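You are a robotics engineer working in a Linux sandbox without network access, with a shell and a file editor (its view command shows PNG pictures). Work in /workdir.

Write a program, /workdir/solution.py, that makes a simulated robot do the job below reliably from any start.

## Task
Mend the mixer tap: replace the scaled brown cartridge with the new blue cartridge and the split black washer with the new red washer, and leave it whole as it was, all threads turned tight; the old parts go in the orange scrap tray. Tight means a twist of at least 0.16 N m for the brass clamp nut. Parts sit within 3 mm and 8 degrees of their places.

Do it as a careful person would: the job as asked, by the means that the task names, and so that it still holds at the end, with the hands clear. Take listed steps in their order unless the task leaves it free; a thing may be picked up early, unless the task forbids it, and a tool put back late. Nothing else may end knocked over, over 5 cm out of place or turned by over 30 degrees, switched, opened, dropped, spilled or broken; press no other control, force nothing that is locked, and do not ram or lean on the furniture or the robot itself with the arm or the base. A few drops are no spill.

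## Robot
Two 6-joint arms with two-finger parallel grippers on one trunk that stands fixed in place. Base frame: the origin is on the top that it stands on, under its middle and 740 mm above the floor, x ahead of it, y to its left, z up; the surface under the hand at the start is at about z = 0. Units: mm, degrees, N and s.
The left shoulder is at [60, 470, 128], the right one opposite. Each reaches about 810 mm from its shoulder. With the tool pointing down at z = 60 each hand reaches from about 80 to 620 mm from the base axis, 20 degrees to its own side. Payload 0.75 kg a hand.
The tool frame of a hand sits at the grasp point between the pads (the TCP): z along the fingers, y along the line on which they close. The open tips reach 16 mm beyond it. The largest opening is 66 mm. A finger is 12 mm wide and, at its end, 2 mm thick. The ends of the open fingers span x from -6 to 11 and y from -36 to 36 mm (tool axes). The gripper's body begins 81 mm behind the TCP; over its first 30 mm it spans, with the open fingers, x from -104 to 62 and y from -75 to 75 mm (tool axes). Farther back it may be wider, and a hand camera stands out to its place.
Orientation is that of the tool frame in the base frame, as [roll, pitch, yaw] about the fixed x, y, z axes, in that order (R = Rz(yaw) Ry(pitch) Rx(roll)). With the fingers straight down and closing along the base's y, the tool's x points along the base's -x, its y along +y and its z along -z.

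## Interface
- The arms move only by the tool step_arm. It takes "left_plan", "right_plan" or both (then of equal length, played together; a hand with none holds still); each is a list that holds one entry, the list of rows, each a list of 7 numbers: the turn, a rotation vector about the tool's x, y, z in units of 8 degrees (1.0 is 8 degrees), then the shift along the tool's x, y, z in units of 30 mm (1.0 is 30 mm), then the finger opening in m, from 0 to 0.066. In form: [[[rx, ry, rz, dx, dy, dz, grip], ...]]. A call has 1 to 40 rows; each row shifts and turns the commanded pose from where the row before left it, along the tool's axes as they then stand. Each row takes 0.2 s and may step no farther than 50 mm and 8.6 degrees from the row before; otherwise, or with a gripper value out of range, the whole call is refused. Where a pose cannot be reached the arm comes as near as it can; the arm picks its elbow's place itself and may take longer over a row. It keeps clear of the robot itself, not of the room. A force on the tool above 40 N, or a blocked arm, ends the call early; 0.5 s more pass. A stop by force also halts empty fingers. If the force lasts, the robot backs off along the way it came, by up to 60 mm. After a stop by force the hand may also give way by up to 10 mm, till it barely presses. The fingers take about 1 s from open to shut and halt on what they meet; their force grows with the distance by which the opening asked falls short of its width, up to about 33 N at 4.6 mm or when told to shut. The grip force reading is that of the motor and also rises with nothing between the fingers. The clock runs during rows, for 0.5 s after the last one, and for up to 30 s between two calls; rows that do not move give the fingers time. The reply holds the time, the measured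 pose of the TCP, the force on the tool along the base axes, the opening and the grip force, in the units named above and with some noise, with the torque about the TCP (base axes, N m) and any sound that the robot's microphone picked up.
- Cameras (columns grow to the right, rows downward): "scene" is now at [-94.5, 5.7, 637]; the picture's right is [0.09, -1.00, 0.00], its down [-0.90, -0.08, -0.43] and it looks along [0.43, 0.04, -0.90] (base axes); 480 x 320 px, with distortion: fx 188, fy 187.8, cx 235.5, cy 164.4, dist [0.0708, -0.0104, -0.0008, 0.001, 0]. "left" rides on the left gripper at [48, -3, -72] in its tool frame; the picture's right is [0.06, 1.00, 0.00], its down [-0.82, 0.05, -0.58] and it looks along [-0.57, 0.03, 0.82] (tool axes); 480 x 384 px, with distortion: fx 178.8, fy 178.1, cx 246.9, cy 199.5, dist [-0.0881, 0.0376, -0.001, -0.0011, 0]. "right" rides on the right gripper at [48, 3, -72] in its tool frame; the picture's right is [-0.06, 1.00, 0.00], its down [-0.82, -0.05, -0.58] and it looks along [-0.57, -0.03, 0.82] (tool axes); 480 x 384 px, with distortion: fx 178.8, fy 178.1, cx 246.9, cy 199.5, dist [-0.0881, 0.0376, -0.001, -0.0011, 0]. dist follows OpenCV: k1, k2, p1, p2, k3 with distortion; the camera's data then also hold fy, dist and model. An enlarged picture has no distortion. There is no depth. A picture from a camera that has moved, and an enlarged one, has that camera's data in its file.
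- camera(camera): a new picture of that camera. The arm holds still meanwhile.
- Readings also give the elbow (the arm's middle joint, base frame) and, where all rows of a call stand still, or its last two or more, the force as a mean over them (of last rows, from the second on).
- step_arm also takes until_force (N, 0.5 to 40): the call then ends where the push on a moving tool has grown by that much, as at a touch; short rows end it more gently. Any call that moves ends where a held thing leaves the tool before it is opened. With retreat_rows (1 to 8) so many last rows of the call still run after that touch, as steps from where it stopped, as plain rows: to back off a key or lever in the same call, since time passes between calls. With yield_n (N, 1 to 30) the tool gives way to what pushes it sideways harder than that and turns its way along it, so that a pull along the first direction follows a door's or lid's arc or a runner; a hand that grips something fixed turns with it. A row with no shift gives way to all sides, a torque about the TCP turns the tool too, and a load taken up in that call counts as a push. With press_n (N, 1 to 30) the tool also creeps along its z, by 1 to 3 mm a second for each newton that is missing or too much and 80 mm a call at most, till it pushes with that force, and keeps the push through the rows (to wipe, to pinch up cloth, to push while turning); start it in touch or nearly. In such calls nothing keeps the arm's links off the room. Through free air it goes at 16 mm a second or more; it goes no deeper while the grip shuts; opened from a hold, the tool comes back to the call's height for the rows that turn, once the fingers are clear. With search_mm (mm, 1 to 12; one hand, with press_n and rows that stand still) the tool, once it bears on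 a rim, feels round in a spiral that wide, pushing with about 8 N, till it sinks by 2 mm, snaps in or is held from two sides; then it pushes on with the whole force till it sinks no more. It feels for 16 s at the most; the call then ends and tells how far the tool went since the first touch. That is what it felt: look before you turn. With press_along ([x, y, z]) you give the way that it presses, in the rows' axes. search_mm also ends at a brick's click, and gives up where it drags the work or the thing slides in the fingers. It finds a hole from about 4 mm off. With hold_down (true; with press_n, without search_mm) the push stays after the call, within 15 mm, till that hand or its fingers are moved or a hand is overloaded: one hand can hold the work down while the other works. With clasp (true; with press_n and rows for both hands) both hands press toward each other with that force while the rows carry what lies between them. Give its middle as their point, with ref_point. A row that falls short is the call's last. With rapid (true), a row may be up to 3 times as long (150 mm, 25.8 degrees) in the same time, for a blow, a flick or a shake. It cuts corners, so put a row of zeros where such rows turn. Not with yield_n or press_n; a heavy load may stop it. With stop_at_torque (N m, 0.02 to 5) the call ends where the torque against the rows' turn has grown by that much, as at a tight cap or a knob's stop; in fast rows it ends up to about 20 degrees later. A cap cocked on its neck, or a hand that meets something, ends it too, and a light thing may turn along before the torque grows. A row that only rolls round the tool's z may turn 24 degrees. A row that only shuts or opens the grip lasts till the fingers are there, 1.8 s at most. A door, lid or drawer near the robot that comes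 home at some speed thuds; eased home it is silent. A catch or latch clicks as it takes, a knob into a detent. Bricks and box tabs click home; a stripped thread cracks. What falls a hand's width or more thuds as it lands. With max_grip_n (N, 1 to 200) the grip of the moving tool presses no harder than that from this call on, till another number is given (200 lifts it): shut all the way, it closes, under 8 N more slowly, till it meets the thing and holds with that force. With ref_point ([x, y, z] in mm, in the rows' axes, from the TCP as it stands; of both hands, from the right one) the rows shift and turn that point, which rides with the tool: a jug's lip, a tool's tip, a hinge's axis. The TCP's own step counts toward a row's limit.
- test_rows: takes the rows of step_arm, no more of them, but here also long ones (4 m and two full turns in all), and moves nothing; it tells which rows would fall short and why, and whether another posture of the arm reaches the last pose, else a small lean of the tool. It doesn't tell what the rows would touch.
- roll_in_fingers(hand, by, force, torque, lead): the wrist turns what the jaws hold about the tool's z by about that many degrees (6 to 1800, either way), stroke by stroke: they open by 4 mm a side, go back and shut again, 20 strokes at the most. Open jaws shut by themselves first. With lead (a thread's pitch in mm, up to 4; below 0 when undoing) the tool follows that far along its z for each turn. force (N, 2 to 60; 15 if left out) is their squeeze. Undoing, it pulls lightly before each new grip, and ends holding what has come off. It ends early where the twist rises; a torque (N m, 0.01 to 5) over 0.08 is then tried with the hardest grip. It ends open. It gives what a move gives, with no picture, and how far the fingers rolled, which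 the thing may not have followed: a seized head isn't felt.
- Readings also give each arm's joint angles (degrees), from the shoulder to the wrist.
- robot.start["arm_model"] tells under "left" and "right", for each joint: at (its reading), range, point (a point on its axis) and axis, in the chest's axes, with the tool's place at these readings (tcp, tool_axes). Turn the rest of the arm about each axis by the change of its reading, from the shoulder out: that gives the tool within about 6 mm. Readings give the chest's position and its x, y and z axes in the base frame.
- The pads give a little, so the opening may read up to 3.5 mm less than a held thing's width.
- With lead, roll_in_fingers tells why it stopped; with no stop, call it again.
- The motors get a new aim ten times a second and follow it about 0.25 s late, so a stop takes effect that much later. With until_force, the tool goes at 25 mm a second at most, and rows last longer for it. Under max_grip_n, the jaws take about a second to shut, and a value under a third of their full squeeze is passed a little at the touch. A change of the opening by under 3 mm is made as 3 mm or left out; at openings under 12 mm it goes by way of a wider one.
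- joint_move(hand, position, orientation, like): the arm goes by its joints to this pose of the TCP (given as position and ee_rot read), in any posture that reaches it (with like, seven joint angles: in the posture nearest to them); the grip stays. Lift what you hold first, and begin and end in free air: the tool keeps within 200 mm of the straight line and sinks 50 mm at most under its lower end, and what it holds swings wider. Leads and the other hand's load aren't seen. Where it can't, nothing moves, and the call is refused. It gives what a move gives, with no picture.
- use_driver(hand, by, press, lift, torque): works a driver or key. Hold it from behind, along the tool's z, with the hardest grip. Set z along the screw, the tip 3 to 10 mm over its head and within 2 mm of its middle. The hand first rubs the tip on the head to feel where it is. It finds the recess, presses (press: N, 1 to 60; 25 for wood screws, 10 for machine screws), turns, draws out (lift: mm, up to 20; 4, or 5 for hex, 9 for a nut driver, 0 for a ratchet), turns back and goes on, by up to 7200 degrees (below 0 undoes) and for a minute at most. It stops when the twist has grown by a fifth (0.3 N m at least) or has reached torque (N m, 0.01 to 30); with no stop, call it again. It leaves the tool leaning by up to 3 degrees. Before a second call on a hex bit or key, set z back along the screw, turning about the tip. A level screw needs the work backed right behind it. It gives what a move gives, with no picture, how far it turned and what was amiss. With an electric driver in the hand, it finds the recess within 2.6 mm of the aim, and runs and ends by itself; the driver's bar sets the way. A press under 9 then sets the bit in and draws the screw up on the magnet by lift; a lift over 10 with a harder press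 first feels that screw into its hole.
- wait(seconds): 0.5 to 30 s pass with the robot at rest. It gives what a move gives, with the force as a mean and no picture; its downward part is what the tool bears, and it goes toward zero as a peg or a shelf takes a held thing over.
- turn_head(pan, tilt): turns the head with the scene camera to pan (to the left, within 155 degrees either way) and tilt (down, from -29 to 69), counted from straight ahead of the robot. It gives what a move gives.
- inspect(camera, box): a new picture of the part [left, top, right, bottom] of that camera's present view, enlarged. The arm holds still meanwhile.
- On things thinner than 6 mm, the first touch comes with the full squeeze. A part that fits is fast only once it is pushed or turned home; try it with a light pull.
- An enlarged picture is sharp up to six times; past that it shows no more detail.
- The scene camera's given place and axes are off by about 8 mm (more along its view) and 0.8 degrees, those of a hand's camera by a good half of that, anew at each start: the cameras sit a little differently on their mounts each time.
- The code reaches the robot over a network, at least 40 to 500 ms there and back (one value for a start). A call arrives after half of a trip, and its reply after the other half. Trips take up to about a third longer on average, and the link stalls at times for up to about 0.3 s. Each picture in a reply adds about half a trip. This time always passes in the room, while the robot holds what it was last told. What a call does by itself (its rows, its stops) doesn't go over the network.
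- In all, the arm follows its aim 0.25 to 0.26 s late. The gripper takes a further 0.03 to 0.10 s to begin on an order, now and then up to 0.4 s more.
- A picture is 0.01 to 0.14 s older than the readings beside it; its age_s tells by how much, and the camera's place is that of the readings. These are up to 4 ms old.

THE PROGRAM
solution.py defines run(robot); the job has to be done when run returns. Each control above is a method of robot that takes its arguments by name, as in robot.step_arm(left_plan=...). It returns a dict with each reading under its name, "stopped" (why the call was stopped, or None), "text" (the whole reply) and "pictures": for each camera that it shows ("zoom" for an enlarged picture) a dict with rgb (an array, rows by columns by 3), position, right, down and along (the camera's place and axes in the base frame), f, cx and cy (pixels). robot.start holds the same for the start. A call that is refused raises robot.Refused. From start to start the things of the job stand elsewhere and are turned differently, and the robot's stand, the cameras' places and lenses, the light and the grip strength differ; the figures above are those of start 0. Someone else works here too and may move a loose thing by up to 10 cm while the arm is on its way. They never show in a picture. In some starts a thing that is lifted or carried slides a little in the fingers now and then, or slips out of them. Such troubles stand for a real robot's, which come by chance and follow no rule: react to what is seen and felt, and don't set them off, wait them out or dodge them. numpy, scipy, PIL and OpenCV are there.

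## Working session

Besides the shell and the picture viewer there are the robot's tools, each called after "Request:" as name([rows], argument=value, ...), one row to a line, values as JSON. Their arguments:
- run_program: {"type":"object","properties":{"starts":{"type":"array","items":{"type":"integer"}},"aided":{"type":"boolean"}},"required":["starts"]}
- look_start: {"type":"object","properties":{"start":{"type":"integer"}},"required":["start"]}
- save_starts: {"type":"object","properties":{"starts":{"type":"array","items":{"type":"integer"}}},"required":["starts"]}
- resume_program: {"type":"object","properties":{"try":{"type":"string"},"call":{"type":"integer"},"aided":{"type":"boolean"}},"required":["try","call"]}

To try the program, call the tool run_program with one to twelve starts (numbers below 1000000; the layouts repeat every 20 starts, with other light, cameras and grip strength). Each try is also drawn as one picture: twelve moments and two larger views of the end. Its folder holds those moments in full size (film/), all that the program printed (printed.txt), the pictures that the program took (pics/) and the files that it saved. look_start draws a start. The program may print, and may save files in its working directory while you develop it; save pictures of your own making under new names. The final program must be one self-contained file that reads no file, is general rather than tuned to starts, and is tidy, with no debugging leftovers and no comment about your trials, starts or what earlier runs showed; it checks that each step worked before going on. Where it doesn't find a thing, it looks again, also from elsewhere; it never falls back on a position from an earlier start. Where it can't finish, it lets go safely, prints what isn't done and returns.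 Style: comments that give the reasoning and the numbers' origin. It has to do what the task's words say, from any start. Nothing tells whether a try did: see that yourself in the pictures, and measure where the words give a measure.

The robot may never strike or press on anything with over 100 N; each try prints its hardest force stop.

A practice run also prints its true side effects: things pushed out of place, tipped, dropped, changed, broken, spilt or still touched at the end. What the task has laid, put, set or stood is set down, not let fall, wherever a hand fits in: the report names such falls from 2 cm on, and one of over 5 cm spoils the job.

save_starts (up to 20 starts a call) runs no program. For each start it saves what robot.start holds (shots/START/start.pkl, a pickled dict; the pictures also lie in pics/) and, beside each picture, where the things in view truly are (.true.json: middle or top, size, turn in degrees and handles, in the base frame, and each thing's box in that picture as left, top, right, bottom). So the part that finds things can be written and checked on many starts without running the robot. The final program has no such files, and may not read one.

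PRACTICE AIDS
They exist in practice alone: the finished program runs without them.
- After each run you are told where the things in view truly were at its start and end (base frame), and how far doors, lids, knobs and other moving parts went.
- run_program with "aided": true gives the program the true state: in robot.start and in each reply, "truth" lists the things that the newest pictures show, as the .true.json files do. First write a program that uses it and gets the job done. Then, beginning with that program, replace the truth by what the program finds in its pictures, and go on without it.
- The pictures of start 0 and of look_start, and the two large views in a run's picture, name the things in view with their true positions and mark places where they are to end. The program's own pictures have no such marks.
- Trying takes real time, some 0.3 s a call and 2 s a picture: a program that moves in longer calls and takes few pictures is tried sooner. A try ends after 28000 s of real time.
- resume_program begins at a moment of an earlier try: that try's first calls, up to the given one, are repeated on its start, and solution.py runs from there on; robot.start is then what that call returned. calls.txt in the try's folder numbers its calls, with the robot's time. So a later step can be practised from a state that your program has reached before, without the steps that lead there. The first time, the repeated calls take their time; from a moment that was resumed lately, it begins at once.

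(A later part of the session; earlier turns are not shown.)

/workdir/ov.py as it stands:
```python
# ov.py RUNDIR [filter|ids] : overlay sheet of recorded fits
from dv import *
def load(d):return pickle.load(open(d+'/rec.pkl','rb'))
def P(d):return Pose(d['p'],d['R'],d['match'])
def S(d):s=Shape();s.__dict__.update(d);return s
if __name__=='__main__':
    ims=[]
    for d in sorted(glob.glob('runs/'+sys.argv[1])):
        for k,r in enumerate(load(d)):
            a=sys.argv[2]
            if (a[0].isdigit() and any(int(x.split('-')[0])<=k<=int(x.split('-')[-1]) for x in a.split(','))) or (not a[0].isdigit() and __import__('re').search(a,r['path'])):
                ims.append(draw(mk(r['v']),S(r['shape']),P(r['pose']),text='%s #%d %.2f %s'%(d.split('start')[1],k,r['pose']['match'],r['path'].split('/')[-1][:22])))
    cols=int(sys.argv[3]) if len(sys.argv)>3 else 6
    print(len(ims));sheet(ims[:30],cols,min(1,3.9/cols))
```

View /tmp/m.png

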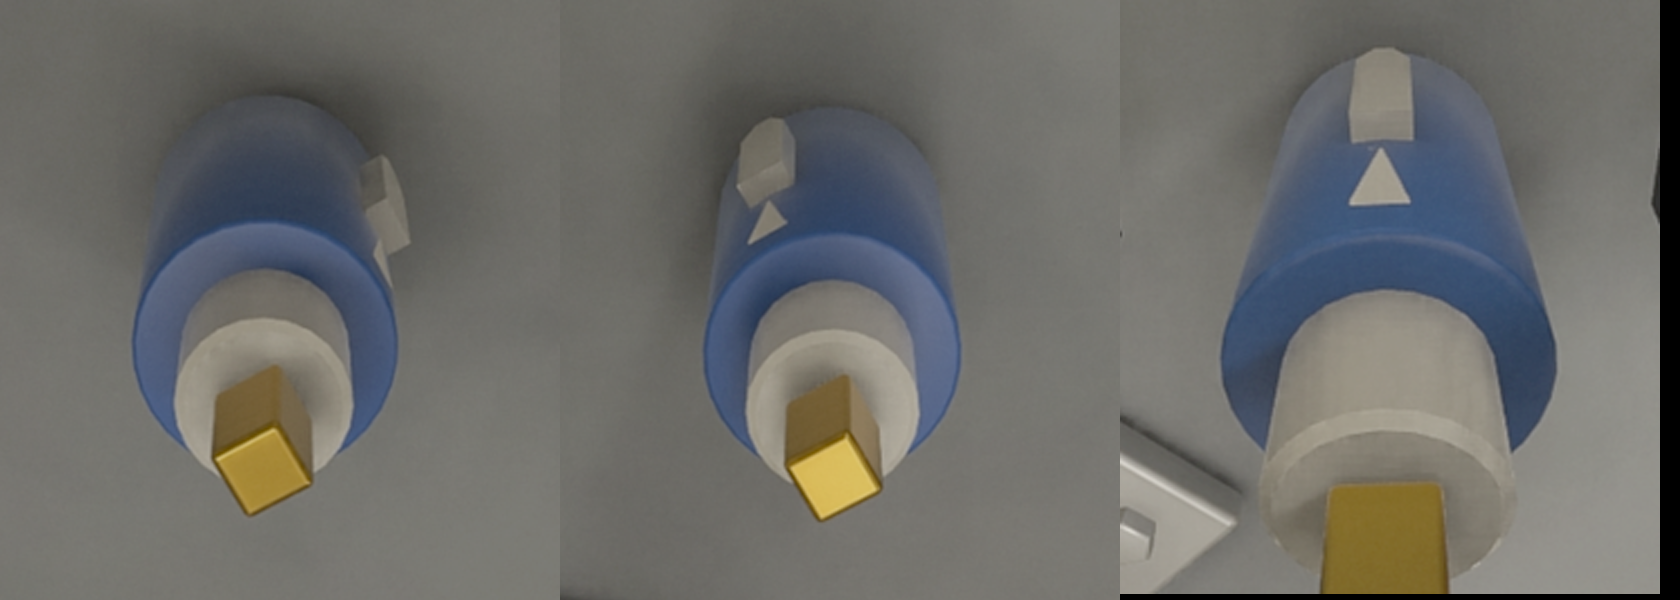

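```bash
cd /workdir && ls && wc -l s*.py dev.py ov.py dv.py && cat mk.sh && cat s1_arm.py
```

```text
__pycache__
a2.py
b1.py
b2.py
b3.py
body.py
dev.py
devlog.py
dv.py
final.py
lib1.py
mk.sh
mont.py
off.py
old
ov.py
pics
pre.py
runs
s1_arm.py
s2_view.py
s3_parts.py
s4_room.py
s5_job.py
shots
sl.sh
solution.py
start0
   240 s1_arm.py
   272 s2_view.py
    97 s3_parts.py
    67 s4_room.py
   519 s5_job.py
  1279 solution.py
    88 dev.py
    14 ov.py
    23 dv.py
  2599 total
#!/bin/bash
cd /workdir; cat s1_arm.py s2_view.py s3_parts.py s4_room.py s5_job.py > final.py
if [ "$1" = final ]; then cp final.py solution.py; else cat final.py dev.py > solution.py; fi
python3 -m py_compile solution.py && python3 -m pyflakes final.py 2>/dev/null; true
import cv2
import numpy as np
from scipy.ndimage import map_coordinates
from scipy.optimize import least_squares
from scipy.spatial import cKDTree
from scipy.spatial.transform import Rotation

# Lengths are in mm, angles in degrees, forces in N and torques in N m throughout.
UP = np.array([0.0, 0.0, 1.0])
FINGERS_DOWN = np.diag([-1.0, 1.0, -1.0])
TIP = 16.0                                    # the fingertips reach this far beyond the TCP
PAD_X = 4.0                                   # the middle of the fingertips along the tool's x
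WIDE = 66.0                                   # largest opening


class Trouble(Exception):
    """A step did not work."""


class Lost(Trouble):
    """What the hand held is no longer in it."""


def turn(vector):
    return Rotation.from_rotvec(vector, degrees=True).as_matrix()


def angles(matrix):
    return Rotation.from_matrix(matrix).as_rotvec(degrees=True)


def spin(yaw):
    return turn(UP * yaw)


def upright(yaw):
    """Tool axes with the fingers straight down, turned by yaw about the vertical."""
    return spin(yaw) @ FINGERS_DOWN


def heading(matrix):
    return np.degrees(np.arctan2(matrix[1, 0] - matrix[0, 1], matrix[0, 0] + matrix[1, 1]))


def wrap(angle):
    return (angle + 180.0) % 360.0 - 180.0


def at_height(point, z):
    return np.array([point[0], point[1], z], float)


# ---------------------------------------------------------------------------------------------
# The arms
# ---------------------------------------------------------------------------------------------

class Arm:
    """One arm, steered in joint space so that its friction and softness can be allowed for.

    Places are kept as the motors read them, which is repeatable to about 0.5 mm. The axes of the
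    hand are corrected by `skew` (offsets of the three wrist joints) and the camera's seat on the
    hand by `eye_R` and `eye_p`; all are measured with the hand camera before the work begins.
    """

    JOINTS = [0, 1, 3, 4, 5, 6]               # the readings list a seventh joint that never moves
    PLAY = np.array([0.2, 0.78, 0.28, 0.17, 0.22, 0.25])   # by which friction makes a joint trail
    STIFFNESS = np.array([43.0, 265.0, 227.0, 10.0, 37.0, 10.0])   # of the joints, N m per radian
    NEAR_ENOUGH = np.array([0.03, 0.03, 0.04, 0.1, 0.1, 0.15])     # about 0.3 mm at the fingertips
    HAND = 200.0                              # from the wrist to the TCP
    STRETCH = 597.0                           # shoulder to wrist; the arm is straight at 606
    ROLL_LIMIT = 168.0                        # the last joint ends at 175

    def __init__(self, robot, side):
        self.robot, self.side = robot, side
        start = robot.start
        model, chest = start["arm_model"][side], np.array(start["chest position"])
        self.model_q = np.array(model["at"])[self.JOINTS]
        self.points = np.array(model["point"])[self.JOINTS] + chest
        self.axes = np.array(model["axis"])[self.JOINTS]
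        self.axes /= np.linalg.norm(self.axes, axis=1)[:, None]
        self.model_p = np.array(model["tcp"]) + chest
        self.model_R = Rotation.from_matrix(np.array(model["tool_axes"]).T).as_matrix()
        self.shoulder = self.points[1]
        self.way = self.axes[0][2]            # the left arm counts its turns the other way round
        self.skew = np.zeros(6)
        self.read(start)
        self.aim = self.q.copy()              # the joint command, as far as it can be known
        self.grip = WIDE
        self.holding = None
        self.lens = start["pictures"][side]
        self.lens_R = self.read_R.T @ camera_axes(self.lens)
        self.lens_p = self.read_R.T @ (np.array(self.lens["position"]) - self.p)
        self.eye_R, self.eye_p = self.lens_R, self.lens_p

    def chain(self, q):
        """TCP, tool axes and Jacobian (per degree) at the joint readings q."""
        R, shift, axes, points = np.eye(3), np.zeros(3), [], []
        for step, axis, point in zip(turn(self.axes * (q - self.model_q)[:, None]),
                                     self.axes, self.points):
            axes.append(R @ axis)
            points.append(R @ point + shift)
            shift = shift + R @ (point - step @ point)
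            R = R @ step
        p, axes = R @ self.model_p + shift, np.array(axes)
        return p, R @ self.model_R, np.r_[np.radians(np.cross(axes, p - np.array(points))).T, axes.T]

    def joints_for(self, p, R, q, skew):
        for _ in range(40):
            here, _, jacobian = self.chain(q)
            error = np.r_[p - here, angles(R @ self.chain(q + skew)[1].T)]
            if np.abs(error).max() < 0.005:
                break
            step = np.linalg.solve(jacobian, error)
            q = q + step * min(1.0, 15.0 / np.abs(step).max())
        return np.r_[q[:5], wrap(q[5])]

    def note_pose(self, p, read_R, rough_q):
        self.p, self.read_R = p, read_R
        self.q = self.joints_for(p, read_R, rough_q, 0.0)
        self.R = self.chain(self.q + self.skew)[1]
        self.yaw = heading(self.R @ FINGERS_DOWN)

    def read(self, reply):
        side = self.side
        self.note_pose(np.array(reply[side + "_position"], float),
                       Rotation.from_euler("xyz", reply[side + "_ee_rot"], degrees=True).as_matrix(),
                       np.array(reply[side + "_joint angles"], float)[self.JOINTS])
        self.force = np.array(reply[side + "_force"], float)
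        self.twist = reply[side + "_moment"][2]
        self.opening = reply[side + "_opening"]
        self.stopped, self.text = reply["stopped"], reply["text"]

    def overreach(self, p, R=FINGERS_DOWN):
        """By how much the wrist would have to lie too far from the shoulder (below 0: in reach)."""
        axis = (self.read_R @ self.R.T @ R)[:, 2]
        return np.linalg.norm(p - self.HAND * axis - self.shoulder) - self.STRETCH

    def in_reach(self, p, R):
        """R, leant away from the shoulder by as little as it takes to reach p."""
        across = np.cross(p - self.shoulder, UP)
        step = turn(0.25 * across / np.linalg.norm(across))
        for _ in range(160):
            if self.overreach(p, R) <= 0:
                return R
            R = step @ R
        raise Trouble("a place is out of the %s arm's reach" % self.side)

    def roll_at(self, p, yaw):
        """Reading of the last joint with the fingers down over p, turned by yaw."""
        bearing = np.degrees(np.arctan2(p[1] - self.shoulder[1], p[0] - self.shoulder[0]))
        return wrap((bearing - yaw) * self.way - self.skew[5])

    def send(self, rows, **options):
        """Plays rows; a stop leaves the command where the arm has got to."""
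        while rows:
            self.read(self.robot.step_arm(**{self.side + "_plan": [rows[:40]]}, **options))
            rows = rows[40:]
            if self.stopped:
                self.aim = self.q.copy()
                break
        if self.holding and self.opening < self.holding.least_width:
            self.holding = None
            raise Lost("it left the fingers")

    def rows_to(self, q, pace):
        """Rows along the straight line from the present command to the joint command q."""
        (p, R, _), (end, end_R, _) = self.chain(self.aim), self.chain(q)
        # The hand turns the way that the last joint's range allows, which may be the long way.
        rough = (q[0] - self.aim[0] - q[5] + self.aim[5]) * self.way
        swing = rough + wrap(heading(end_R @ R.T) - rough)
        lean, first = angles(spin(-swing) @ end_R @ R.T), R
        count = int(max(np.linalg.norm(end - p) / pace, (abs(swing) + np.linalg.norm(lean)) / 8)) + 1
        rows = []
        for k in range(1, count + 1):
            next_R = spin(swing * k / count) @ turn(lean * k / count) @ first
            rows.append([*(angles(R.T @ next_R) / 8), *(R.T @ (end - p) / count / 30),
                         self.grip / 1000])
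            R = next_R
        return [[float(value) for value in row] for row in rows]

    def still(self, count):
        return [[0.0] * 6 + [self.grip / 1000]] * count

    def move(self, p, yaw=None, pace=30.0, push=None, dare=0.85, **options):
        """One straight move, pace mm a row. yaw is a heading or a full set of tool axes.

        Each joint that has to turn is commanded further by its play. With push (the hand touches
        something) it is also commanded further by what that downward force bends it, so that the
        hand presses straight and does not tip.
        """
        p = np.array(p, float)
        yaw = self.yaw if yaw is None else yaw
        R = self.in_reach(p, upright(yaw) if np.ndim(yaw) == 0 else yaw)
        before = self.q
        seed = np.r_[before[:5], before[5] + wrap(self.yaw - heading(R @ FINGERS_DOWN)) * self.way]
        goal = self.joints_for(p, R, seed, self.skew)
        jacobian = self.chain(goal)[2]
        lag = np.clip(self.aim - before, -self.PLAY, self.PLAY)
        rate = np.linalg.solve(jacobian, np.r_[p - self.p, angles(R @ self.R.T)])
        rate[5] = goal[5] - before[5]
        way = np.sign(rate)
        needed = np.maximum(np.abs(goal - before), np.abs(rate)) > self.NEAR_ENOUGH
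        aim = np.where(needed, goal + way * np.maximum(way * lag, dare * self.PLAY), before + lag)
        if push:
            aim = aim - np.degrees(np.degrees(jacobian[2]) / 1000 * push / self.STIFFNESS)
        rows = self.rows_to(aim, pace) + self.still(0 if push is None else 1)
        self.aim = aim
        self.send(rows, **options)
        if push is None and not self.stopped:
            # In free air whatever exceeds the play is sag, so the believed command drops it.
            gone = self.q - before
            sliding = (np.abs(gone) > 0.4 * self.PLAY) & (gone * way > 0)
            self.aim = self.q + np.where(sliding, way * self.PLAY,
                                         np.clip(aim - self.q, -self.PLAY, self.PLAY))

    def settle(self, p, yaw=None, within=0.6, pace=30.0):
        """Moves until the hand is that near p sideways; the height may be off 2.5 times as much."""
        yaw = self.yaw if yaw is None else yaw
        R = self.in_reach(p, upright(yaw) if np.ndim(yaw) == 0 else yaw)
        for attempt in range(10):
            off = np.abs((self.p - p) * [1, 1, 0.4]).max()
            if off < within and np.abs(angles(R @ self.R.T)).max() < 0.3 + within / 3:
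                return
            self.move(p, R, pace, dare=0.85 if attempt == 0 else 0.55)

    def fingers(self, opening, force=None):
        """Opens or shuts. The command first comes back to where the hand is, or it would creep on."""
        rows = self.rows_to(self.q, 10.0)
        self.aim, self.grip = self.q.copy(), opening
        self.send(rows + self.still(2), **({} if force is None else {"max_grip_n": force}))

    def look(self, points=None):
        """An enlarged picture of these points, or the camera's whole view."""
        box = frame(self.lens, self.R @ self.eye_R, self.p + self.R @ self.eye_p, points)
        picture = self.robot.inspect(camera=self.side, box=box)["pictures"]["zoom"]
        read_R = camera_axes(picture) @ self.lens_R.T   # the picture tells where the hand is by now
        self.note_pose(np.array(picture["position"]) - read_R @ self.lens_p, read_R, self.q)
        return View(picture, self.R @ self.eye_R, self.p + self.R @ self.eye_p, self)
```

```bash
cd /workdir && cat s2_view.py
```

```text
# ---------------------------------------------------------------------------------------------
# Seeing: outlines of known shapes are fitted to the edges in a picture
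# ---------------------------------------------------------------------------------------------

def camera_axes(picture):
    axes = np.array([picture["right"], picture["down"], picture["along"]], float).T
    return Rotation.from_matrix(axes).as_matrix()


def frame(lens, R, p, points):
    """The box of a camera's view that holds the points, in that view's proportions."""
    height, width = lens["rgb"].shape[:2]
    if points is None:
        return [0, 0, width, height]
    local = (np.asarray(points, float) - p) @ R
    flat = local[:, :2] / np.maximum(local[:, 2:], 10.0)
    r2 = np.minimum((flat ** 2).sum(1, keepdims=True), 2.0)
    flat = flat * (1 + lens["dist"][0] * r2 + lens["dist"][1] * r2 ** 2)
    size = np.array([width, height], float)
    pixels = np.clip(flat * lens["f"] + [lens["cx"], lens["cy"]], 0, size)
    part = size * np.clip((np.ptp(pixels, axis=0) / size).max(), 1 / 6, 1)   # sharp up to 6 times
    corner = np.clip((pixels.min(0) + pixels.max(0) - part) / 2, 0, size - part)
    return [int(value) for value in np.r_[corner, corner + part]]


def block(centre, half, low, high):
    return np.array([[centre[0] + x, centre[1] + y, z]
                     for x in (-half, half) for y in (-half, half) for z in (low, high)])


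# Weights of red, green and blue that make a colour stand out from grey.
TINTS = {"red": (1.0, -1.0, 0.0), "blue": (-1.0, 0.0, 1.0), "brass": (0.5, 0.5, -1.0),
         "orange": (1.0, 0.0, -1.0)}


class View:
    """An enlarged picture (these have no distortion) with its camera's axes R and place p."""

    def __init__(self, picture, R, p, arm=None):
        self.rgb = picture["rgb"].astype(np.float32)
        self.f, self.centre = picture["f"], np.array([picture["cx"], picture["cy"]])
        self.R, self.p = R, p
        self.size = np.array(self.rgb.shape[1::-1])
        self.hand = None if arm is None else (arm.p, arm.R, arm.opening, arm.q)
        self.layers = {}

    def project(self, points):
        local = (points - self.p) @ self.R
        return self.centre + self.f * local[..., :2] / np.maximum(local[..., 2:], 1.0)

    def rays(self, pixels):
        flat = (np.atleast_2d(pixels) - self.centre) / self.f
        return np.c_[flat, np.ones(len(flat))] @ self.R.T

    def on_level(self, pixels, z):
        rays = self.rays(pixels)
        return self.p + rays * ((z - self.p[2]) / rays[:, 2:])

    def scale(self, point):
        """Pixels per mm at a point."""
        return self.f / max((point - self.p) @ self.R[:, 2], 10.0)

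    def layer(self, tint, blur=1.0):
        """How much of a tint each pixel has, whatever the light; grey is 0.

        "light", "dark" and "any" (an edge of either sense) go by the logarithm of the brightness.
        """
        if (tint, blur) not in self.layers:
            rgb = cv2.GaussianBlur(self.rgb, (0, 0), 0.8)
            if tint in TINTS:
                # Most of any picture is grey table or steel, which gives the colour of the light.
                cast = np.median((rgb / (rgb.mean(2, keepdims=True) + 1)).reshape(-1, 3)[::7], 0)
                rgb = rgb / np.clip(cast, 0.8, 1.2)
                value = rgb @ np.float32(TINTS[tint]) / (rgb.mean(2) * 2 + 25)
            else:
                value = np.log(rgb.mean(2) + 15) * (-0.6 if tint == "dark" else 0.6)
            self.layers[tint, blur] = cv2.GaussianBlur(value.astype(np.float32), (0, 0), blur)
        return self.layers[tint, blur]

    def sample(self, layer, pixels):
        return map_coordinates(layer, [pixels[..., 1], pixels[..., 0]], order=1, mode="nearest")

    def shows(self, points):
        """Which points lie in the picture and not behind a finger."""
        pixels = self.project(points)
        seen = ((pixels > 3) & (pixels < self.size - 4)).all(1)
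        if self.hand is not None:
            p, R, opening, _ = self.hand
            along = np.linspace(0, 1, 60)[:, None, None]
            x, y, z = np.moveaxis((points + along * (self.p - points) - p) @ R, -1, 0)
            back, out = TIP + 2 - z, np.abs(y) - opening / 2
            # A finger is a wedge that widens backwards from its tip.
            seen &= ~((back > 0) & (np.abs(x - PAD_X) < 7 + 0.4 * back)
                      & (out > 0.8) & (out < 5 + 0.6 * back)).any(0)
        return seen

    def blobs(self, tint, level, least):
        """(middle, area, pixels) of each patch of a tint that has at least so many pixels."""
        layer = self.layer(tint, 0.5)
        count, labels, stats, middles = cv2.connectedComponentsWithStats(
            (layer > np.median(layer) + level).astype(np.uint8))
        return [(middles[k], stats[k, 4], np.argwhere(labels == k)[:, ::-1])
                for k in range(1, count) if stats[k, 4] >= least]


def oval(radius, stretch=(1, 1), middle=(0, 0)):
    """Corners of a circle, about 1 mm apart; a radius below 0 runs the other way, for a bore."""
    turns = np.linspace(0, 2 * np.pi, max(24, int(6 * abs(radius))), False) * np.sign(radius)
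    return np.c_[np.cos(turns), np.sin(turns), 0 * turns] * [*stretch, 1] * abs(radius) + [*middle, 0]


def oblong(half_x, half_y, count):
    corners = np.array([[1, -1, 0], [1, 1, 0], [-1, 1, 0], [-1, -1, 0]]) * [half_x, half_y, 0]
    return np.concatenate([np.linspace(a, b, count, False)
                           for a, b in zip(corners, np.roll(corners, -1, 0))])


class Shape:
    """The edges of a thing in its own frame: origin under its axis, x to its front, z up.

    walls: (ring, low, high, tint, crease). The rims and flanks that bound the tint are used, and
        where crease names a tint also the fold between the top and the wall that is in view.
    lines: (from, to, outward, tint).
    solids: (bore radius, radius, low, high), whatever may hide an edge.
    """

    def __init__(self, walls=(), lines=(), solids=(), spacing=1.2):
        self.walls, self.lines, self.solids, self.spacing = walls, lines, solids, spacing

    def outline(self, eye):
        """Points, tangents, outward directions and tints of the edges that are seen from eye."""
        found = []

        def add(points, tangents, outward, tint):
            found.append((points, np.broadcast_to(tangents, points.shape),
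                          np.broadcast_to(outward, points.shape), np.full(len(points), tint, "U6")))

        def line(a, b, outward, tint):
            a, b = np.array(a, float), np.array(b, float)
            count = max(3, int(np.linalg.norm(b - a) / self.spacing))
            add(a + ((np.arange(count) + 0.5) / count)[:, None] * (b - a), b - a, outward, tint)

        for ring, low, high, tint, crease in self.walls:
            along = np.roll(ring, -1, 0) - ring
            rim, out = ring + along / 2, np.cross(along, UP)
            facing = ((eye - rim) * out).sum(1) > 0
            add(rim[~facing] + UP * high, along[~facing], out[~facing], tint)
            if crease:
                add(rim[facing] + UP * high, along[facing], out[facing], crease)
            if high > low:
                add(rim[facing] + UP * low, along[facing], out[facing], tint)
                for k in np.flatnonzero(facing != np.roll(facing, 1)):
                    line(ring[k] + UP * low, ring[k] + UP * high, out[k] + out[k - 1], tint)
        for a, b, outward, tint in self.lines:
            line(a, b, np.array(outward, float), tint)
        points, tangents, outward, tints = (np.concatenate(part) for part in zip(*found))
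        sight = (eye - points) / np.linalg.norm(eye - points, axis=1)[:, None]
        path = points + np.arange(1.0, 130.0, 1.0)[:, None, None] * sight
        across, height = np.hypot(path[..., 0], path[..., 1]), path[..., 2]
        seen = np.ones(len(points), bool)
        for bore, radius, low, high in self.solids:
            seen &= ~((across >= bore + 0.3 * (bore > 0)) & (across < radius - 0.3)
                      & (height > low + 0.3) & (height < high - 0.3)).any(0)
        return points[seen], tangents[seen], outward[seen], tints[seen]


class Pose:
    """Where a thing is. match is the share of its outline that was found there."""

    def __init__(self, p, R=None, match=0.0):
        self.p, self.R, self.match = np.array(p, float), np.eye(3) if R is None else R, match

    def __call__(self, points):
        return self.p + np.asarray(points, float) @ self.R.T

    @property
    def yaw(self):
        return heading(self.R)

    @property
    def tilt(self):
        return np.degrees(np.arccos(np.clip(self.R[2, 2], -1, 1)))


def visible_edges(view, shape, pose):
    """A shape's edge points (in its own frame), with pixels, outward normals and tints."""
    points, tangents, outward, tints = shape.outline((view.p - pose.p) @ pose.R)
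    pixels = view.project(pose(points))
    along = view.project(pose(points + 0.01 * tangents)) - pixels
    normals = along[:, ::-1] * [1, -1] / (np.linalg.norm(along, axis=1)[:, None] + 1e-12)
    normals *= np.sign(((view.project(pose(points + 0.01 * outward)) - pixels) * normals).sum(1))[:, None]
    seen = view.shows(pose(points))
    return points[seen], pixels[seen], normals[seen], tints[seen]


def contrast(view, pixels, normals, tints, blur, gap):
    """How much the tint falls outwards across each edge point; pixels is (..., points, 2)."""
    result = np.zeros(pixels.shape[:-1], np.float32)
    for tint in set(tints):
        own, layer = tints == tint, view.layer(tint, blur)
        here, step = pixels[..., own, :], normals[own] * gap
        fall = view.sample(layer, here - step) - view.sample(layer, here + step)
        result[..., own] = np.abs(fall) if tint == "any" else fall
    return result


def variants(pose, yaws=(0,), heights=(0,)):
    return [Pose(pose.p + UP * z, spin(yaw) @ pose.R) for yaw in yaws for z in heights]


def search(view, shape, guesses, reach):
    """The pose within reach of a guess, sideways, at which the outline stands out best."""
    scale = view.scale(guesses[0].p)
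    step = max(reach / 22, 1.2 / scale, reach / 4 if len(guesses) > 25 else 0)
    grid = np.arange(-int(reach / step), int(reach / step) + 1) * step
    shifts = np.array([[x, y, 0] for x in grid for y in grid if np.hypot(x, y) <= reach])
    blur = round(max(1.0, 0.6 * step * scale), 1)
    best = Pose(guesses[0].p, guesses[0].R, -1.0)
    for guess in guesses:
        points, _, normals, tints = visible_edges(view, shape, guess)
        if len(points) < 10:
            continue
        some = slice(None, None, len(points) // 130 + 1)
        pixels = view.project(guess(points[some]) + shifts[:, None])
        fall = contrast(view, pixels, normals[some], tints[some], blur, blur)
        score = (np.sign(fall) * np.sqrt(np.minimum(np.abs(fall) / 0.12, 1))).mean(1)
        if score.max() > best.match:
            best = Pose(guess.p + shifts[score.argmax()], guess.R, score.max())
    return best


def fit(view, shape, pose, shift, tilt, yaw=0.01, axes=np.eye(3), reaches=(2.5, 1.2, 0.6, 0.5)):
    """Draws the outline onto the nearest edges, looking less far (mm) each round.

    shift, tilt and yaw say how far pose is expected to be off, along and about the given axes.
    """
    spread = np.r_[np.broadcast_to(shift, 3), np.broadcast_to(tilt, 2), yaw]
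    scale = view.scale(pose([0, 0, max([0] + [wall[2] for wall in shape.walls]) / 2]))

    def moved(change):
        return Pose(pose.p + axes @ (change * spread)[:3], turn(axes @ (change * spread)[3:]) @ pose.R)

    change, match = np.zeros(6), 0.0
    for reach in reaches:
        points, pixels, normals, tints = visible_edges(view, shape, moved(change))
        span = max(reach * scale, 2.0)
        steps = np.arange(-span - 0.5, span + 0.75, 0.5)
        fall = contrast(view, pixels + steps[:, None, None] * normals, normals, tints, 0.6, 1.2)
        peak = np.clip((fall * (1 - 0.4 * (steps[:, None] / span) ** 2)).argmax(0), 1, len(steps) - 2)
        before, top, after = (fall[peak + k, np.arange(len(points))] for k in (-1, 0, 1))
        offset = steps[peak] + np.clip(0.25 * (before - after)
                                       / np.minimum(before - 2 * top + after, -1e-6), -1, 1)
        clear = (top > 0.02) & (np.abs(offset) < span)
        if clear.sum() < 10:
            return Pose(pose.p, pose.R)
        edge, weight = (pixels + offset[:, None] * normals)[clear], np.minimum(top[clear] / 0.08, 1)
        soft = max(0.7, span / 4)

        def misfit(trial):
            return ((view.project(moved(trial)(points[clear])) - edge) * normals[clear]).sum(1)

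        def cost(trial):
            off = misfit(trial)
            return np.r_[np.sign(off) * soft * np.sqrt(weight * np.log1p((off / soft) ** 2)), 2 * trial]

        change = least_squares(cost, change, method="lm", xtol=1e-4, ftol=1e-4).x
        match = (np.abs(misfit(change)) < max(1.0, 0.3 * scale)).sum() / len(points)
    result = moved(change)
    result.match = match
    return result
```

```bash
cd /workdir && cat s3_parts.py s4_room.py
```

```text
# ---------------------------------------------------------------------------------------------
# The things of the job
# ---------------------------------------------------------------------------------------------

def finger_shape():
    """The open fingertips as the hand camera sees them, in the tool frame."""
    lines = []
    for side in (-1, 1):
        y = side * WIDE / 2
        lines += [((8.1, y, TIP), (0.3, y, TIP), (0, -side, 0), "dark"),
                  ((-1.4, y + side * 0.2, 14), (-13.8, y + side * 3.6, -20), (-1, -side, 0), "dark"),
                  ((9.5, y + side * 2.9, 14), (13.5, y + side * 11.5, -6), (1, 0, 0), "dark")]
    return Shape(lines=lines, spacing=0.7)


def washer_shape(tint, squash=0.0, solids=()):
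    """A ring that the fingers have narrowed by squash grows half as much the other way."""
    walls = [(oval(radius, (1 + squash / 4 / abs(radius), 1 - squash / 2 / abs(radius))), 0, 8, tint, None)
             for radius in (15.5, -9.7)]
    return Shape(walls, solids=[(9.7, 15.5 - squash / 2, 0, 8), *solids])


def cartridge_shape(tint, bare=0.0):
    """A cartridge that is covered up to the height bare."""
    walls = [(oblong(4, 4, 8), 65, 82, "brass", None)]
    if bare < 55:
        walls.append((oval(9), 63, 63, "light", None))
    if bare < 45:
        walls.append((oval(15), bare, 49.5, tint, None))
    return Shape(walls, solids=[(0, 15, 0, 50), (0, 9, 50, 63.5), (0, 4.8, 63, 82)])


def cap_shape(radius, hole, height, tint):
    return Shape([(oval(radius), 0, height - 0.5, tint, None),
                  (oval(hole), height, height, "any", "any")], solids=[(0, radius, 0, height - 0.5)])


FINGERS = finger_shape()
DOT_X, DOT_Y = 7.0, 4.0                       # the dots on the handle; blue is to the left of its front
HANDLE = Shape([(oval(2.4, middle=(DOT_X, DOT_Y)), 21, 21, "blue", "blue"),
                (oval(2.4, middle=(DOT_X, -DOT_Y)), 21, 21, "red", "red"),
                (oval(21.7), 19.7, 19.7, "any", None)])
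# The pale rib of the cartridge and the arrow above it, which stand out from the blue.
MARK = Shape(lines=[line for y in (-1, 1) for line in (((18, 3 * y, 9), (18, 3 * y, 27), (0, -y, 0), "blue"),
                                                       ((15.2, 3 * y, 40), (15.2, 0, 33), (0, -y, 0), "blue"))]
             + [((15.2, -3, 40), (15.2, 3, 40), (0, 0, -1), "blue")], solids=[(0, 15, 0, 50)], spacing=0.8)
# The threaded neck of the tap, in the tap's frame.
NECK = Shape([(oval(18.3), 97.5, 97.5, "brass", None)], solids=[])
TRAY = Shape([(oblong(75, 55, 40), 24, 24, "orange", None)])
# The leaflet stands as a tent; its frame lies at the middle of its front foot.
LEAFLET = Shape(lines=[((0, -210, 0), (0, 210, 0), (1, 0, 0), "light")]
                + [((0, 210 * y, 0), (-55, 210 * y, 150), (0, y, 0), "light") for y in (-1, 1)], spacing=5)


class Part:
    """A loose thing: its size, the height of its foot in the tap and how it is gripped.

    tips is how far above its foot the fingertips take it, and twists by how much the camera's side
    of the hand may be turned from its front (None if it is round). cue is what gives it away from
    afar: a tint, how much of it, at what height, and the least and largest area in mm2.
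    """

    def __init__(self, name, shape, radius, height, seat, tips, cue, squeeze=200, twists=None, lever=0):
        self.name, self.shape, self.radius, self.height, self.seat = name, shape, radius, height, seat
        self.tips, self.cue, self.squeeze, self.twists = tips, cue, squeeze, twists
        self.least_width = radius * (1.6 if squeeze == 200 else 1.2)
        self.cloud = np.concatenate([pillar(radius, height)] + [slab(radius, lever, 12, height)] * (lever > 0))
        self.pose = None                      # where it stands, on the table or in the tray
        self.held = None                      # its pose in the tool frame


def pillar(radius, height):
    ring = oval(radius)[::6]
    return np.concatenate([ring + UP * z for z in np.linspace(0, height, int(height / 10) + 2)])


def slab(start, end, half, height):
    """Points on the top of a box, and half way up its sides."""
    x, y = (np.linspace(a, b, int((b - a) / 10) + 2) for a, b in ((start, end), (-half, half)))
    return np.array([[a, b, z] for a in x for b in y for z in (height / 2, height)])


def dot_pairs(view, z):
    """Pixels of each blue dot that has a red one beside it, if they lie on the level z."""
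    area = (2.4 * view.scale(view.on_level(view.size / 2, z)[0])) ** 2
    blue, red = ([middle for middle, size, _ in view.blobs(tint, level, 0.4 * area) if size < 9 * area]
                 for tint, level in (("blue", 0.08), ("red", 0.12)))
    return [np.array([a, b]) for a in blue for b in red
            if 6 < np.linalg.norm(np.diff(view.on_level([a, b], z), axis=0)) < 10.5]


def under_dots(blue, red, depth):
    """The pose of a handle, or of the tap, whose origin is that far under these dots."""
    R = spin(np.degrees(np.arctan2(red[0] - blue[0], blue[1] - red[1])))
    return Pose((blue + red) / 2 - R @ [DOT_X, 0, depth], R)


# ---------------------------------------------------------------------------------------------
# Room for the hand
# ---------------------------------------------------------------------------------------------

class Room:
    """What stands on the table, as points on its surfaces."""

    def __init__(self, things):
        self.things = things
        self.fixed = {"post": np.concatenate([pillar(22, 420), pillar(48, 25)])}

    def add_tap(self, pose):
        self.fixed["tap"] = pose(np.concatenate([slab(-55, 55, 75, 10), slab(25, 128, 16, 66),
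                                                 pillar(26, 131), pillar(6, 148)]))

    def add_leaflet(self, pose):
        self.fixed["leaflet"] = pose([[x, y, 265 - 2.75 * abs(x + 96)] for x in np.arange(0, -193, -6)
                                      for y in np.arange(-215, 216, 14)])

    def points(self, without=()):
        return np.concatenate([cloud for name, cloud in self.fixed.items() if name not in without]
                              + [thing.pose(thing.cloud) for thing in self.things
                                 if thing.pose is not None and thing not in without])

    @staticmethod
    def gap(points, p, R, opening):
        """Distance from the points to the hand: the fingers in four slices, camera and body."""
        boxes = np.array([(-1 - 0.36 * b, 9 + 0.2 * b, opening / 2 + 2 + 0.43 * b, TIP - b, TIP - a)
                          for a, b in ((0, 10), (10, 25), (25, 55), (55, 97))]
                         + [(30, 64, 24, -100, -58), (-104, 62, 75, -220, -81)])
        local = ((points[np.hypot(*(points - p)[:, :2].T) < 230] - p) @ R)[:, None]
        low, high = boxes[:, [0, 2, 3]] * [1, -1, 1], boxes[:, [1, 2, 4]]
        return np.linalg.norm(np.maximum(np.maximum(low - local, local - high), 0), axis=2).min(initial=99)

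    def best(self, arm, options, opening, without=()):
        """Of the hand poses (p, R, cost), the one in reach with most room for its cost, or None."""
        points, best, top = self.points(without), None, -np.inf
        for p, R, cost in sorted(options, key=lambda option: option[2]):
            if 25 - cost <= top:
                break
            if arm.overreach(p, R) > 0 or abs(arm.roll_at(p, heading(R @ FINGERS_DOWN))) > arm.ROLL_LIMIT:
                continue
            gap = self.gap(points, p, R, opening)
            if gap > 2 and min(gap, 25) - cost > top:
                best, top = (p, R), min(gap, 25) - cost
        return best

    def spot(self, part, arms, near, front, keep_free=None):
        """A free place on the table for a part, which all these arms reach with the fingers down."""
        points = self.points([part])
        if "leaflet" in self.fixed:           # its place is known least well
            points = np.r_[points, self.fixed["leaflet"] + front[:, 0] * 50]
        if keep_free is not None:
            points = np.r_[points, keep_free(pillar(25, 10))]
        places = np.array([[x, y, 0.0] for x in range(60, 470, 10) for y in range(-380, 381, 10)])
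        for arm in arms:
            span = np.hypot(*(places - arm.shoulder)[:, :2].T)
            places = places[(span > 230) & (span < 570)]
        rim = (part.cloud[part.cloud[:, 2] == part.height] @ front.T)[:, :2]
        gaps = cKDTree(points[:, :2]).query(places[:, None, :2] + rim, distance_upper_bound=70)[0].min(1)
        # The hand's body reaches 62 mm towards the post, so places near that count as narrow.
        gaps = np.minimum(np.minimum(gaps, 65), np.hypot(places[:, 0], places[:, 1]) - 100)
        if not (gaps > 22).any():
            raise Trouble("there is no free place for the " + part.name)
        return Pose(places[(gaps - np.linalg.norm(places - near, axis=1) / 15 - 99 * (gaps <= 22)).argmax()], front)
```

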